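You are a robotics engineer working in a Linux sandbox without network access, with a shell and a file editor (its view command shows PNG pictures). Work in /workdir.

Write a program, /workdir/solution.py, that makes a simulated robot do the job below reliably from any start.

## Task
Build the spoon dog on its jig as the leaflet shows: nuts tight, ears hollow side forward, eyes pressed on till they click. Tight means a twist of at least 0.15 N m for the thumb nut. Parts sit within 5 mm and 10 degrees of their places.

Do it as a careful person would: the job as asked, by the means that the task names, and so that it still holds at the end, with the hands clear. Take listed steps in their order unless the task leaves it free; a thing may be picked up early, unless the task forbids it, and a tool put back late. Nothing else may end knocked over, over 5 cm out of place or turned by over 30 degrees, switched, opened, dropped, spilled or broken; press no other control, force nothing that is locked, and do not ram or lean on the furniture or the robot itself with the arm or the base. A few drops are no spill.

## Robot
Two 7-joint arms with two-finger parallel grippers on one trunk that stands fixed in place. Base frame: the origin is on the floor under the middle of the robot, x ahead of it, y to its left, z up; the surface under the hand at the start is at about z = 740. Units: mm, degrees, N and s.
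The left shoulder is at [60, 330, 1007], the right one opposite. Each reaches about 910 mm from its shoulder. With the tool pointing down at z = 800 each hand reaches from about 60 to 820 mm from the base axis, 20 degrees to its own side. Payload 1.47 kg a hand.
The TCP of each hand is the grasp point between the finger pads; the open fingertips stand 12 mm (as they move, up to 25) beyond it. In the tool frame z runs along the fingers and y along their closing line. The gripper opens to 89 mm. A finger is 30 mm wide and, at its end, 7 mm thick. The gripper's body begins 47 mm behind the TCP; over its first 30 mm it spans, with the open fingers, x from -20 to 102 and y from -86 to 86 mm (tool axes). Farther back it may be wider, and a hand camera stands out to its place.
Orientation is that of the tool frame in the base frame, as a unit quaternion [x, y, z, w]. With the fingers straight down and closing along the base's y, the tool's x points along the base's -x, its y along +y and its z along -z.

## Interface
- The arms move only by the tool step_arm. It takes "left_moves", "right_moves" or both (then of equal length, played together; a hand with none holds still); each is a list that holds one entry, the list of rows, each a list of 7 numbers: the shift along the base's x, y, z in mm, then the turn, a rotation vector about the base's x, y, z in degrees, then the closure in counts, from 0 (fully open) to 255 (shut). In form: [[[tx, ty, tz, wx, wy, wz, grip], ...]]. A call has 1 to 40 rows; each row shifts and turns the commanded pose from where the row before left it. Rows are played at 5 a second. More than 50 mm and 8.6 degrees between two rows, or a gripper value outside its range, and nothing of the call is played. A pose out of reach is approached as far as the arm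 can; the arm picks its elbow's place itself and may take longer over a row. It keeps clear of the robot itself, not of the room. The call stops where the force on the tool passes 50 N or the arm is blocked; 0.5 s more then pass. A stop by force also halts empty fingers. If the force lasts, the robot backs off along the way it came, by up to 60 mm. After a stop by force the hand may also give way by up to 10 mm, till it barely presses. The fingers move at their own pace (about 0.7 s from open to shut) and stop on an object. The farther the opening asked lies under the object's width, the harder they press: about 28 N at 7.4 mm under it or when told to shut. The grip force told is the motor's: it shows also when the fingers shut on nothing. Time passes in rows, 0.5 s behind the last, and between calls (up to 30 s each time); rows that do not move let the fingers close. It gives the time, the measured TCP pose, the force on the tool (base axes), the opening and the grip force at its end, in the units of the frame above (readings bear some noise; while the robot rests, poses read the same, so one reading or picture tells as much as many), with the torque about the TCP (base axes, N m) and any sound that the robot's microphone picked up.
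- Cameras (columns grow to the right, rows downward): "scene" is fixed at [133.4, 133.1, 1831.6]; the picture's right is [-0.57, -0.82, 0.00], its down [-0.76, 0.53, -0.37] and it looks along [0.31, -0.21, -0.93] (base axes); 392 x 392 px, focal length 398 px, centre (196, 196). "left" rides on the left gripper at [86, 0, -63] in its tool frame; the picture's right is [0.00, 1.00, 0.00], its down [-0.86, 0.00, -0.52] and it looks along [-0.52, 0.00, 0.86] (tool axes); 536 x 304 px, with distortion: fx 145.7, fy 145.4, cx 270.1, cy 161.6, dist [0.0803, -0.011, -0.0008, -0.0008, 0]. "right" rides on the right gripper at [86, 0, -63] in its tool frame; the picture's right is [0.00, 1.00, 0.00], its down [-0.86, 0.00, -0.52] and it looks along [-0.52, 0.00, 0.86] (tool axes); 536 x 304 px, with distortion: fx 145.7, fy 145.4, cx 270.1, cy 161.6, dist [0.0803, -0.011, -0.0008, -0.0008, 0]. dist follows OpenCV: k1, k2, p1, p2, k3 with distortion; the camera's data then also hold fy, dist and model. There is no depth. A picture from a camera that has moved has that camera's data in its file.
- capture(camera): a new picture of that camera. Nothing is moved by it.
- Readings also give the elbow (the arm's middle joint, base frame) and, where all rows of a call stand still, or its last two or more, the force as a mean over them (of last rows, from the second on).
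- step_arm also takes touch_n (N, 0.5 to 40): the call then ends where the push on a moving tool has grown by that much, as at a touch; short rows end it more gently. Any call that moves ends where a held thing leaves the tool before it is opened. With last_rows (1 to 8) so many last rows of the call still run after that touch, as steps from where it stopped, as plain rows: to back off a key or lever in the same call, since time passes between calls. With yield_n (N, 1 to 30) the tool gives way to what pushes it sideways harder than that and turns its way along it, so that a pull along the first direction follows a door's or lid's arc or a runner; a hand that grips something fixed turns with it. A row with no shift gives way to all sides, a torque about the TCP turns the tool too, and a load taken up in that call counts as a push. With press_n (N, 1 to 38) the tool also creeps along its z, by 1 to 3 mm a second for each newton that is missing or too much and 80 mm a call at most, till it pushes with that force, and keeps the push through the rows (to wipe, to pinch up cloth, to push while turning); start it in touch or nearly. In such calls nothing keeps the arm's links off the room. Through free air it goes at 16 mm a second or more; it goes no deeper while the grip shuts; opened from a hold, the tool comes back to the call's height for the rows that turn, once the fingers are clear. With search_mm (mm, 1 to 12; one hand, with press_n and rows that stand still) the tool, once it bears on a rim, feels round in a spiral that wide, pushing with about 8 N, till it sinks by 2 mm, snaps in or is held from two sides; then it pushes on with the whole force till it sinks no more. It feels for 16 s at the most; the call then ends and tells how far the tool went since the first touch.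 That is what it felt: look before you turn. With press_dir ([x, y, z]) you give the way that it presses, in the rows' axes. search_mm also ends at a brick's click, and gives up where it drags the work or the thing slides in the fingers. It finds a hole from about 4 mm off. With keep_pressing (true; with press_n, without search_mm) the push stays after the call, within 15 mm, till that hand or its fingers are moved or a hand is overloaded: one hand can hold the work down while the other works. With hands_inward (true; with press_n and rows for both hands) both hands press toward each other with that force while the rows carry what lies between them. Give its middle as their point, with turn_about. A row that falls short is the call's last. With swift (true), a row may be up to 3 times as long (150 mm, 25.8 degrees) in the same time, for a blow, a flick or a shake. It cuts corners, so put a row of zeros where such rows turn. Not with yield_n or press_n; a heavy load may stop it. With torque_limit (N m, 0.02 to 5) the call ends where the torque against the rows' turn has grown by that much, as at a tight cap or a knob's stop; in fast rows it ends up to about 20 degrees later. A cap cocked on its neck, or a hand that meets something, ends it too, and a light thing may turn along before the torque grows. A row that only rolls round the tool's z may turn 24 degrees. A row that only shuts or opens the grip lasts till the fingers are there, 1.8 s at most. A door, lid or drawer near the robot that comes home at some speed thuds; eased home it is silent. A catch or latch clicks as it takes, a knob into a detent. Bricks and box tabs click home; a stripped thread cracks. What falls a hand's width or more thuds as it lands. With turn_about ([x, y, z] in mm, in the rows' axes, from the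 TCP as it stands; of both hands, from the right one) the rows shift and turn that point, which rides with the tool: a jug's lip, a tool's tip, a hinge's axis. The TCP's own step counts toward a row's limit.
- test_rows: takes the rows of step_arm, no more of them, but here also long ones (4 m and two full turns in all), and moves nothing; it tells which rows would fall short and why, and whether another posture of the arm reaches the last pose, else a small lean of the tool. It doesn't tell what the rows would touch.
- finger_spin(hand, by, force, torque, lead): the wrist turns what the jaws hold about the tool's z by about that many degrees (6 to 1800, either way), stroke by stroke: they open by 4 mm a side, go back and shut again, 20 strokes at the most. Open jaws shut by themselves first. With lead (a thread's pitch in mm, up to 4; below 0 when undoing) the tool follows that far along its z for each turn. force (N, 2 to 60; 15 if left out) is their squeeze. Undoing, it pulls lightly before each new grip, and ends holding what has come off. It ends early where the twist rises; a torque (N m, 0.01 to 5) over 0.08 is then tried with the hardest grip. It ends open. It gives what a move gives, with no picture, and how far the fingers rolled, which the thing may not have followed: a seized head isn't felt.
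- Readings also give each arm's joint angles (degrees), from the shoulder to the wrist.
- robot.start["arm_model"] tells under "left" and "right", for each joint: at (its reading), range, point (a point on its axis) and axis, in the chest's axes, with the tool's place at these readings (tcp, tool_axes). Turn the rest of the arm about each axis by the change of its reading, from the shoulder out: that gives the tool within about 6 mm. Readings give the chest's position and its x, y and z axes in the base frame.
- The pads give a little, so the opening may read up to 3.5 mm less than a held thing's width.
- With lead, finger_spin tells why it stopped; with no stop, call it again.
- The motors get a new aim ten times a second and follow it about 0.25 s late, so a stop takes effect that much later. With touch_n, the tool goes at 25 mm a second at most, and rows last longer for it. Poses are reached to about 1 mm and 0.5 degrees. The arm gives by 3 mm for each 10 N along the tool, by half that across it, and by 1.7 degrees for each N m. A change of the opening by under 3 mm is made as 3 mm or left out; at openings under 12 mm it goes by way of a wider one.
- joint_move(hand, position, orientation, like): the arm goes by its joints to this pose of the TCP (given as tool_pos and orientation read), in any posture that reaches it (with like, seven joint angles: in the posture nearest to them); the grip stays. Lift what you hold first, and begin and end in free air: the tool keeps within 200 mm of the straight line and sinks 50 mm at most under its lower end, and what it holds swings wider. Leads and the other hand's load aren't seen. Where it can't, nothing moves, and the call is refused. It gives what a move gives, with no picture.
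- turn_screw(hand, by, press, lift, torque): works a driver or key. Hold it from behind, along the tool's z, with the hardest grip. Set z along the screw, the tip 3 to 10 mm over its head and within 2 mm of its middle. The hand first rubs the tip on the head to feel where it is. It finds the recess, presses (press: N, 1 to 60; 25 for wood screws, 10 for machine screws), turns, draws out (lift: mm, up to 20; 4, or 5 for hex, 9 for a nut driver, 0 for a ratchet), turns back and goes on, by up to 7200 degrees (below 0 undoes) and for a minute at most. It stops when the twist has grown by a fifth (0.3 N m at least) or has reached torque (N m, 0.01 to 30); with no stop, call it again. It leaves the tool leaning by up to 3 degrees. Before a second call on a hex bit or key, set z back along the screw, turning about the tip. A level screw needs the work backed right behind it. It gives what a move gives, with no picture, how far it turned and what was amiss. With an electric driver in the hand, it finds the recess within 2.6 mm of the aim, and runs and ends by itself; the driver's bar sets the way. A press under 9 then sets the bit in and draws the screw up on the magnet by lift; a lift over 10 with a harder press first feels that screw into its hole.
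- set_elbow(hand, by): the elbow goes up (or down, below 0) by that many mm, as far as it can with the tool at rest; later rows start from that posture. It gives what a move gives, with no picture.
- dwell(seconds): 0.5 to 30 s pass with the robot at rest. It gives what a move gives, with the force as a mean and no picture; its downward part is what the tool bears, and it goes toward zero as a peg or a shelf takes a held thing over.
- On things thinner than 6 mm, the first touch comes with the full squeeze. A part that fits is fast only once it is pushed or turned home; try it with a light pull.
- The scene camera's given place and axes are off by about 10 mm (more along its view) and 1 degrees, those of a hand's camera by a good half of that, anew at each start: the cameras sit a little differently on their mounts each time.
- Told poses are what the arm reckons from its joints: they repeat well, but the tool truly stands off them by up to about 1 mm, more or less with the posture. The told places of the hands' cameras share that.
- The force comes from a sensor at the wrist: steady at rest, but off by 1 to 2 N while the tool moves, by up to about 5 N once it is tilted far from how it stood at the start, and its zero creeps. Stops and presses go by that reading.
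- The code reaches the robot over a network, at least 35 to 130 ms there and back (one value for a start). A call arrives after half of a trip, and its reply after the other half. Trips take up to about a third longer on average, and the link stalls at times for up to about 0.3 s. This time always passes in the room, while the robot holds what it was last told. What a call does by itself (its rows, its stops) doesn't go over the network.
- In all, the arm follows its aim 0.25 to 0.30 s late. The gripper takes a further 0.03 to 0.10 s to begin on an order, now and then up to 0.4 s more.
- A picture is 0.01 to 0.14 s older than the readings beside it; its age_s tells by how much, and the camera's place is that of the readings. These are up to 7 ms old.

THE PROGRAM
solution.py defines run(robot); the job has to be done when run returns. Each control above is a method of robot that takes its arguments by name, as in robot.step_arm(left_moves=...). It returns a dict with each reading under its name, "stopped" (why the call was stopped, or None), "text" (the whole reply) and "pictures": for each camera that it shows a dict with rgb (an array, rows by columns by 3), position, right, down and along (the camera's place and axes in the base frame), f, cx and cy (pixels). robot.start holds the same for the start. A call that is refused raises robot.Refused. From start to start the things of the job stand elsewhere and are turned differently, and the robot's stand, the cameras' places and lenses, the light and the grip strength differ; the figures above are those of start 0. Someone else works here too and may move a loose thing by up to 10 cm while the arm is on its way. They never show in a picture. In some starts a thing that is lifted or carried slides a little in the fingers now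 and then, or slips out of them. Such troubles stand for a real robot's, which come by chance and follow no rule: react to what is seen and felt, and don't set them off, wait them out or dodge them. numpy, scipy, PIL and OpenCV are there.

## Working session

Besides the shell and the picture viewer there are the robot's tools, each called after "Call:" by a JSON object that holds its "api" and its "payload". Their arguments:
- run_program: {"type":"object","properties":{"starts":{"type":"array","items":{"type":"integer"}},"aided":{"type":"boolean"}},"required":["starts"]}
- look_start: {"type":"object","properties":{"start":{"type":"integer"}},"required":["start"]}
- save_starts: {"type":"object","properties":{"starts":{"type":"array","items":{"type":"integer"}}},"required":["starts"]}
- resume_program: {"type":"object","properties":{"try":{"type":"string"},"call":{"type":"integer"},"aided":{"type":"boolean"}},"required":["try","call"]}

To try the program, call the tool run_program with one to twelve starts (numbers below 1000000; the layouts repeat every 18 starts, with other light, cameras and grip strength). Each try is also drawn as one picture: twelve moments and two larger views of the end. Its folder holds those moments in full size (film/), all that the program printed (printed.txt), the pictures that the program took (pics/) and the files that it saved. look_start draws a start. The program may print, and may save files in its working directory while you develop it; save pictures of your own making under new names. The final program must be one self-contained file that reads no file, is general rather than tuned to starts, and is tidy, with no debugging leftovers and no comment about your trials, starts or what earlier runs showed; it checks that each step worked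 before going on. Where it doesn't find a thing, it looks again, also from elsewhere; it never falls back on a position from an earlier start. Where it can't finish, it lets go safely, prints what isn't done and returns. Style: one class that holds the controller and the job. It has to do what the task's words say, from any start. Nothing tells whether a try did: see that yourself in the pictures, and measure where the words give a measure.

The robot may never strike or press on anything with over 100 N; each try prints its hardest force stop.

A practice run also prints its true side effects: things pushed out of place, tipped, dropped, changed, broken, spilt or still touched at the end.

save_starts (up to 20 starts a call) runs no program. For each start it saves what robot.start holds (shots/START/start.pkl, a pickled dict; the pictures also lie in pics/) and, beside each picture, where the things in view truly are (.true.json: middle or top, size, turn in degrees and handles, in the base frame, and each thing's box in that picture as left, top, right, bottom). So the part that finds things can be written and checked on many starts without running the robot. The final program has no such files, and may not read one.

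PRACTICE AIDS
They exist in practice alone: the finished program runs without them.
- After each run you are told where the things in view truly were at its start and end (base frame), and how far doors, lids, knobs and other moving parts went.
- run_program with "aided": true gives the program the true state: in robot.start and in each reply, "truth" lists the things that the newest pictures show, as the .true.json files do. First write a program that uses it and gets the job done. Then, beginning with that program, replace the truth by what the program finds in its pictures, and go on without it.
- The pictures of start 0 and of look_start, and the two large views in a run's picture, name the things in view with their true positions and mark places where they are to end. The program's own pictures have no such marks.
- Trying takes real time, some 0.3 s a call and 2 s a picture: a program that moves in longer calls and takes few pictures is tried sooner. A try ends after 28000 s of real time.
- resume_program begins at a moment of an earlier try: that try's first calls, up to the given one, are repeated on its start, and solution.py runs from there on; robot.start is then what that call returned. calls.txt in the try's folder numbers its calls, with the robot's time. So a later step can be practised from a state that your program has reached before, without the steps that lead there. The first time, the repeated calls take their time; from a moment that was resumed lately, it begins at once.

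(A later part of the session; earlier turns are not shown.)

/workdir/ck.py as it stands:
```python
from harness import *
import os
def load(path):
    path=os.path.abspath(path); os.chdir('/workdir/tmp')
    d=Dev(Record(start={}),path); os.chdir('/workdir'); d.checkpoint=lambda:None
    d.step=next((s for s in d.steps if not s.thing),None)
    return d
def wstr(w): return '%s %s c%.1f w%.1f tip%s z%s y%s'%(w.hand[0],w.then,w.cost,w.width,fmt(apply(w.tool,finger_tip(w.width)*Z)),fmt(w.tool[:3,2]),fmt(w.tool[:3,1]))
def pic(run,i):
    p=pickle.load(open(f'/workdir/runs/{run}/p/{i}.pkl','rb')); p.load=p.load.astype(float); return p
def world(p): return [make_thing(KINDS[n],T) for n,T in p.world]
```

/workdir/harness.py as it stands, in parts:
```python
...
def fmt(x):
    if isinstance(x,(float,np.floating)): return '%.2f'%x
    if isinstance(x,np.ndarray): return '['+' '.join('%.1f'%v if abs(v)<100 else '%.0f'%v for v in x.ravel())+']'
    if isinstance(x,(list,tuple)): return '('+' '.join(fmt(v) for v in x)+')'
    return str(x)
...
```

View /workdir/tmp/v.png

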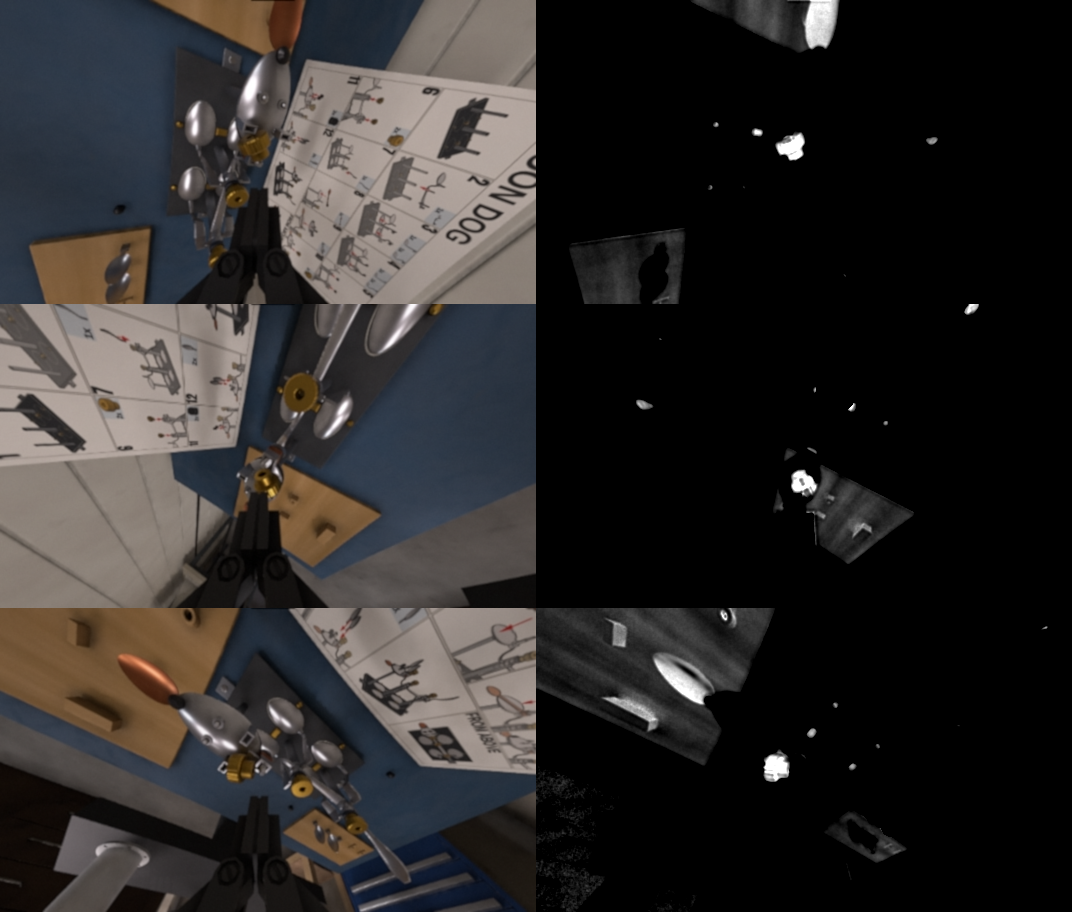

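```bash
cd /workdir; export OPENBLAS_NUM_THREADS=1 OMP_NUM_THREADS=1; W=190 X="agree\|elbow\|route\|board" ./lg 035_start54 0 3000 | sed -n '/===== right eye/,$p' | cut -c1-170 | head -40;  ./py - <<'EOF'
from ck import *
import re
run='035_start54'
n=len(os.listdir(f'runs/{run}/p'))
last=None
for i in range(n-110,n):
    p=pic(run,i)
    if p.tag!='right eye': continue
    s=str([(x['centre'],x['tilt']) for x in p.truth if 'eye' in x['name'] and abs(x['centre'][2]-904)>1])
    if s!=last: print(i,p.n,p.hand,s,fmt(p.told[:3,3]),fmt(p.told[:3,2]),p.gap)
    last=s
EOF
```

```text
[767 p219] ===== right eye
[767 p219] way eye left mount 5.19 width 11.60 tip [0.0 11.5 2.2] z [0.0 -0.0 -1.0] leans (0 0)
[773 p222] locate eye 0.79 was 0.77 [0.2 -0.6 -0.7 -0.1 -0.1 0.4]
[775 p222] at grasp eye [0.2 0.1 0.0]
[776 p222] closed 11.50 for 11.60 (0.10 -0.50 0.70)
[776 p222] lift 0 7.25 7.25 12.00
[777 p222] --- mount
[779 p222] TROUBLE the eye slipped out of the fingers
[787 p226] found ()
[814 p238] found ()
[834 p247] found ()
[852 p256] found ((eye 0.31 [674 -179 746]))
[860 p259] closely eye 0.31 0.20 [668 -183 746] up [0.5 -0.9 -0.0] moved 13.14
[860 p259]    truth [310 -646 -378] tilt 92.55 22
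[860 p259] way eye right put down 9.35 width 12.00 tip [3.3 -1.4 5.5] z [-0.7 0.7 0.1] leans (22)
[867 p262] locate eye 0.16 was 0.20 [4.7 3.3 1.4 9.3 9.3 -1.6]
[869 p262] at grasp eye [-0.9 -0.2 -1.3]
[870 p262] closed 0.00 for 12.00 (-0.60 -0.30 -1.00)
[872 p262] TROUBLE the fingers didn't close on the eye
[880 p266] found ()
[880 p266] tight right -31.58 [0.0 48.0] 236.05
[882 p266] tight right 6.01 [73.4 166] 236.05
[910 p278] found ()
[931 p287] found ()
[949 p296] found ()
[958 p300] found ()
[958 p300] tight left -15.83 [0.0 36.8] 258.59
[984 p312] found ()
[1004 p321] found ()
[1022 p330] found ()
[1022 p330] TROUBLE no eye is to be seen
[1033 p334] found ()
[1033 p334] tight left -1.83 [0.0 22.8] 337.68
[1059 p346] found ()
[1077 p355] found ()
[1099 p364] found ()
[1099 p364] TROUBLE no eye is to be seen
[1110 p368] found ()
[1135 p380] found ()
[1156 p389] found ()
288 935 right [([356.0, 462.0, 1123.0], 22)] [731 -214 947] [0.4 -0.1 -0.9] 19.8
290 939 right [([356.0, 462.0, 1124.0], 22)] [454 -129 836] [0.1 0.4 -0.9] 19.8
293 945 right [([356.0, 462.0, 1123.0], 22)] [603 -159 836] [-0.4 -0.1 -0.9] 19.8
294 947 right [([356.0, 462.0, 1124.0], 22)] [702 -180 932] [0.3 -0.0 -0.9] 19.8
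298 956 left [([598.0, 26.0, 912.0], 3)] [595 42.3 881] [-0.1 0.3 -0.9] 0.0
299 958 left [] [422 70.1 863] [0.3 0.6 -0.8] 0.0
300 961 left [([399.0, 270.0, 932.0], 3)] [395 286 901] [-0.1 0.3 -0.9] 0.0
301 963 left [([537.0, 331.0, 943.0], 2)] [540 348 912] [0.1 0.3 -0.9] 0.0
302 965 left [([677.0, 321.0, 942.0], 3)] [687 336 911] [0.2 0.3 -0.9] 0.0
303 967 left [] [467 183 912] [0.3 0.2 -0.9] 0.0
305 971 left [([318.0, -39.0, 943.0], 3)] [327 -23.5 912] [0.2 0.3 -0.9] 0.0
306 974 right [([358.0, 464.0, 1123.0], 22)] [384 -284 901] [-0.1 0.3 -0.9] 19.8
309 980 right [([358.0, 463.0, 1123.0], 22)] [656 -409 912] [0.3 0.2 -0.9] 19.8
310 982 right [([358.0, 464.0, 1123.0], 22)] [505 -403 912] [0.2 0.3 -0.9] 19.8
317 998 right [([358.0, 464.0, 1124.0], 22)] [532 -131 841] [0.1 0.6 -0.8] 19.8
318 1000 right [([358.0, 464.0, 1123.0], 22)] [661 -217 839] [-0.0 -0.0 -1.0] 19.8
323 1010 right [([358.0, 464.0, 1124.0], 22)] [693 -206 870] [0.4 -0.0 -0.9] 19.8
325 1014 right [([358.0, 464.0, 1123.0], 22)] [666 -180 873] [0.1 0.6 -0.8] 19.8
329 1022 right [([358.0, 463.0, 1123.0], 22)] [740 -239 849] [0.1 0.6 -0.8] 19.8
330 1024 right [([358.0, 464.0, 1123.0], 22)] [445 -30.5 878] [0.2 0.3 -0.9] 19.8
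332 1031 left [] [580 109 933] [0.2 0.3 -0.9] 0.0
334 1036 left [([377.0, 393.0, 939.0], 3)] [374 410 908] [-0.1 0.3 -0.9] 0.0
335 1038 left [([549.0, 393.0, 939.0], 3)] [551 410 907] [0.1 0.3 -0.9] 0.0
336 1040 left [([708.0, 376.0, 937.0], 2)] [718 391 906] [0.2 0.3 -0.9] 0.0
337 1042 left [([520.0, 216.0, 1003.0], 3)] [523 233 971] [0.1 0.3 -0.9] 0.0
338 1044 left [] [364 220 907] [-0.1 0.3 -0.9] 0.0
339 1046 left [([357.0, 13.0, 938.0], 3)] [360 30.6 907] [0.1 0.3 -0.9] 0.0
340 1049 right [([358.0, 463.0, 1124.0], 22)] [363 -160 908] [-0.1 0.3 -0.9] 19.8
351 1071 right [] [758 -230 847] [0.2 0.3 -0.9] 19.8
352 1073 right [([358.0, 463.0, 1124.0], 22)] [670 -197 882] [0.0 -0.0 -1.0] 19.8
355 1079 right [([357.0, 463.0, 1124.0], 22)] [448 -121 877] [0.3 -0.3 -0.9] 19.8
357 1084 left [([625.0, 220.0, 868.0], 23)] [620 223 832] [-0.0 -0.0 -1.0] 0.0
358 1087 left [([618.0, 223.0, 891.0], 43)] [620 229 855] [0.1 0.3 -0.9] 0.0
359 1090 right [([349.0, 471.0, 1124.0], 23)] [539 -133 841] [0.1 0.6 -0.8] 19.8
360 1092 right [([348.0, 471.0, 1124.0], 23)] [640 -220 851] [0.4 0.1 -0.9] 19.8
362 1096 right [([349.0, 471.0, 1124.0], 23)] [672 -221 839] [0.0 0.0 -1.0] 19.8
363 1099 left [([612.0, 220.0, 868.0], 23)] [617 224 832] [0.0 -0.0 -1.0] 0.0
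364 1101 left [] [464 155 871] [0.3 -0.1 -0.9] 0.0
365 1103 left [([426.0, 123.0, 909.0], 22)] [420 122 874] [-0.0 -0.0 -1.0] 0.0
366 1108 right [([353.0, 473.0, 1123.0], 23)] [420 -7.3 874] [0.0 0.0 -1.0] 19.8
374 1125 left [([383.0, 429.0, 962.0], 23)] [379 425 926] [0.0 -0.0 -1.0] 0.0
375 1127 left [([454.0, 498.0, 951.0], 34)] [470 491 919] [0.4 0.0 -0.9] 0.0
376 1129 left [([657.0, 505.0, 950.0], 34)] [670 494 918] [0.4 -0.1 -0.9] 0.0
377 1131 left [([460.0, 302.0, 941.0], 34)] [468 287 909] [0.3 -0.3 -0.9] 0.0
378 1133 left [([320.0, 230.0, 936.0], 22)] [314 229 900] [-0.0 -0.0 -1.0] 0.0
379 1135 left [([320.0, 39.0, 936.0], 23)] [314 38.3 900] [0.0 -0.0 -1.0] 0.0
380 1137 left [([449.0, 152.0, 881.0], 43)] [456 151 845] [0.3 -0.0 -0.9] 0.0
381 1140 right [([353.0, 473.0, 1124.0], 23)] [719 -212 948] [0.4 -0.1 -0.9] 19.8
385 1149 left [([382.0, 151.0, 862.0], 34)] [398 155 829] [0.3 0.3 -0.9] 0.0
386 1151 left [] [438 213 870] [-0.1 -0.4 -0.9] 0.0
```

```bash
cd /workdir; export OPENBLAS_NUM_THREADS=1 OMP_NUM_THREADS=1; W=190 X="agree\|elbow\|route\|board\|watch" ./lg 035_start59 0 3000 | sed -n '/===== left ear/,$p' | cut -c1-170 | head -84
```

```text
[739 p210] ===== left ear
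[739 p210] way ear left mount 0.29 width 7.00 tip [1.9 -0.0 30.0] z [0.0 -0.0 -1.0] leans (6 1)
[746 p213] locate ear 0.47 was 0.43 [0.5 -0.6 0.0 0.7 1.3 -0.6]
[748 p213] at grasp ear [0.2 -0.4 -0.2]
[749 p213] closed 7.10 for 7.00 (-0.50 0.70 -0.10)
[749 p213] lift 0 8.32 8.32 12.00
[750 p213] --- mount
[756 p216] align skull 0.55 673 [0.2 0.2 -0.7 -0.2 1.2 0.2]
[763 p218]   first fit 0.49
[763 p218] in hand ear 0 -20 0.54 375 [-4.1 1.5 3.6] [-0.8 -20.9 0.7]
[763 p218]    truth [-8.6 -1.8 -3.9] tilt 21.15 1
[763 p218] --- mount
[769 p221] align skull 0.51 595 [0.1 0.5 -1.9 -0.6 1.8 0.5]
[774 p223] in hand ear 0 0 0.54 359 [0.3 -0.0 0.3] [0.2 -1.7 0.1]
[774 p223]    truth [-6.2 -1.5 -6.4] tilt 2.26 19
[777 p223]   peck [0.0 0.0] [0.2 0.2 3.6]
[777 p223]   in after 1 left ear [0.2 0.2 3.6]
[778 p223]   down [-0.5 0.5 -3.5] False (-0.60 0.60 -0.50)
[779 p223] TROUBLE the left ear stays -3.5 mm off its seat
[779 p223] --- mount
[785 p226] align skull 0.49 589 [-0.1 0.5 -0.5 -0.2 0.5 0.5]
[790 p228] in hand ear 0 0 0.58 442 [0.3 0.1 -0.5] [-0.1 -1.3 -0.3]
[790 p228]    truth [-5.9 -1.4 -5.9] tilt 3.15 20
[793 p228]   peck [0.0 0.0] [0.6 0.3 2.8]
[793 p228]   in after 1 left ear [0.6 0.3 2.8]
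[794 p228]   down [0.8 0.4 -3.1] False (-0.60 0.60 -0.70)
[795 p228] TROUBLE the left ear stays -3.1 mm off its seat
[795 p228] --- mount
[801 p231] align skull 0.50 574 [0.2 -0.5 -0.0 0.2 -0.1 -0.6]
[806 p233] in hand ear 0 0 0.51 381 [-0.2 -0.2 -0.7] [-0.3 3.1 0.6]
[806 p233]    truth [-6.5 -1.6 -6.1] tilt 3.28 22
[809 p233]   peck [0.0 0.0] [-0.6 -0.1 3.4]
[809 p233]   in after 1 left ear [-0.6 -0.1 3.4]
[810 p233]   down [0.1 -0.7 -3.8] False (-0.30 0.60 0.30)
[811 p233] TROUBLE the left ear stays -3.8 mm off its seat
[811 p233] --- mount
[817 p236] align skull 0.49 587 [-0.3 0.0 -0.2 1.2 0.2 0.2]
[822 p238] in hand ear 0 0 0.51 328 [0.5 -0.4 -0.8] [-0.9 2.3 1.7]
[822 p238]    truth [-5.5 -0.6 -4.4] tilt 2.97 19
[825 p238]   peck [0.0 0.0] [-0.2 0.4 3.3]
[825 p238]   in after 1 left ear [-0.2 0.4 3.3]
[826 p238]   down [0.2 0.0 -2.3] False (-0.80 0.80 1.90)
[828 p238] heard thud
[832 p240] inspect left ear 0.26 146 [-0.4 -1.0 -0.3] [-0.8 0.9 -0.6]
[838 p243] inspect left ear 0.26 260 [-2.0 0.9 -3.3] [3.1 -0.4 -6.3]
[846 p247] found ((ear 0.62 [528 119 755]))
[852 p250] closely ear 0.62 0.66 [527 119 755] up [-1.0 -0.1 0.0] moved 0.80
[852 p250]    truth [0.0 -0.8 -3.0] tilt 89.30 86
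[852 p250] TROUBLE the left ear has come off
[852 p250] way ear right mount 0.78 width 7.00 tip [1.9 2.1 30.3] z [0.0 0.3 -1.0] leans (16 15)
[860 p253] locate ear 0.55 was 0.47 [-0.2 0.9 -0.3 1.5 0.7 0.3]
[862 p253] at grasp ear [0.1 -0.2 0.4]
[863 p253] closed 6.80 for 7.00 (-1.00 -0.70 2.90)
[863 p253] lift 0 8.29 8.29 12.00
[864 p253] --- mount
[870 p256] align skull 0.52 580 [-0.5 0.5 0.8 1.1 -0.4 -0.3]
[877 p258] in hand ear 0 0 0.51 193 [0.0 -0.3 0.7] [1.1 -1.2 -0.9]
[877 p258]    truth [1.2 1.0 -1.4] tilt 3.90 3
[880 p258]   peck [0.0 0.0] [-0.1 -0.2 3.2]
[880 p258]   in after 1 left ear [-0.1 -0.2 3.2]
[881 p258]   down [-0.3 0.2 0.3] True (0.60 0.10 0.40)
[887 p260] inspect left ear 0.55 135 [0.2 -0.0 1.5] [0.6 0.5 -2.1]
[887 p260] ===== right ear
[887 p260] way ear right put down 11.89 width 20.00 tip [0.9 4.1 9.5] z [0.9 -0.2 0.3] leans (22)
[894 p263] locate ear 0.71 was 0.66 [2.3 -1.5 1.8 -0.6 -1.8 -8.3]
[894 p263] TROUBLE no room for the fingers at the ear
[894 p263] TROUBLE there is no way to bring the ear to its place
[905 p267] found ((ear 0.54 [527 120 755]))
[915 p270] closely ear 0.54 0.69 [527 120 757] up [1.0 0.2 0.1] moved 11.79
[915 p270]    truth [-0.5 -0.3 -1.0] tilt 86.71 86
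[915 p270] TROUBLE there is no way to bring the ear to its place
[923 p274] found ()
[923 p274] tight left -12.78 [0.0 30.5] 202.36
[953 p286] found ((ear 0.66 [527 119 755]))
[964 p289] closely ear 0.66 0.68 [526 120 757] up [1.0 0.2 0.1] moved 11.97
[964 p289]    truth [-0.6 -0.4 -1.0] tilt 86.99 86
[964 p289] TROUBLE there is no way to bring the ear to its place
[964 p289] STOPPED Traceback (most recent call last):
[967 p289] END 394 MB
```

```bash
cd /workdir && ls && wc -l src/*.py
```

```text
__pycache__
bak
build.py
ck.py
cl
dev.py
dog.py
ed.py
final.py
harness.py
kin.py
lg
lib.py
mock.py
pics
py
rs
runs
shots
solution.py
src
start0
stat.py
tmp
    81 src/a_head.py
   103 src/b_mesh.py
   177 src/c_hand.py
   213 src/d_models.py
   297 src/e_fit.py
   458 src/f_find.py
   157 src/g_grasp.py
   525 src/h_robot.py
   230 src/i_plan.py
   583 src/j_job.py
  2824 total
```

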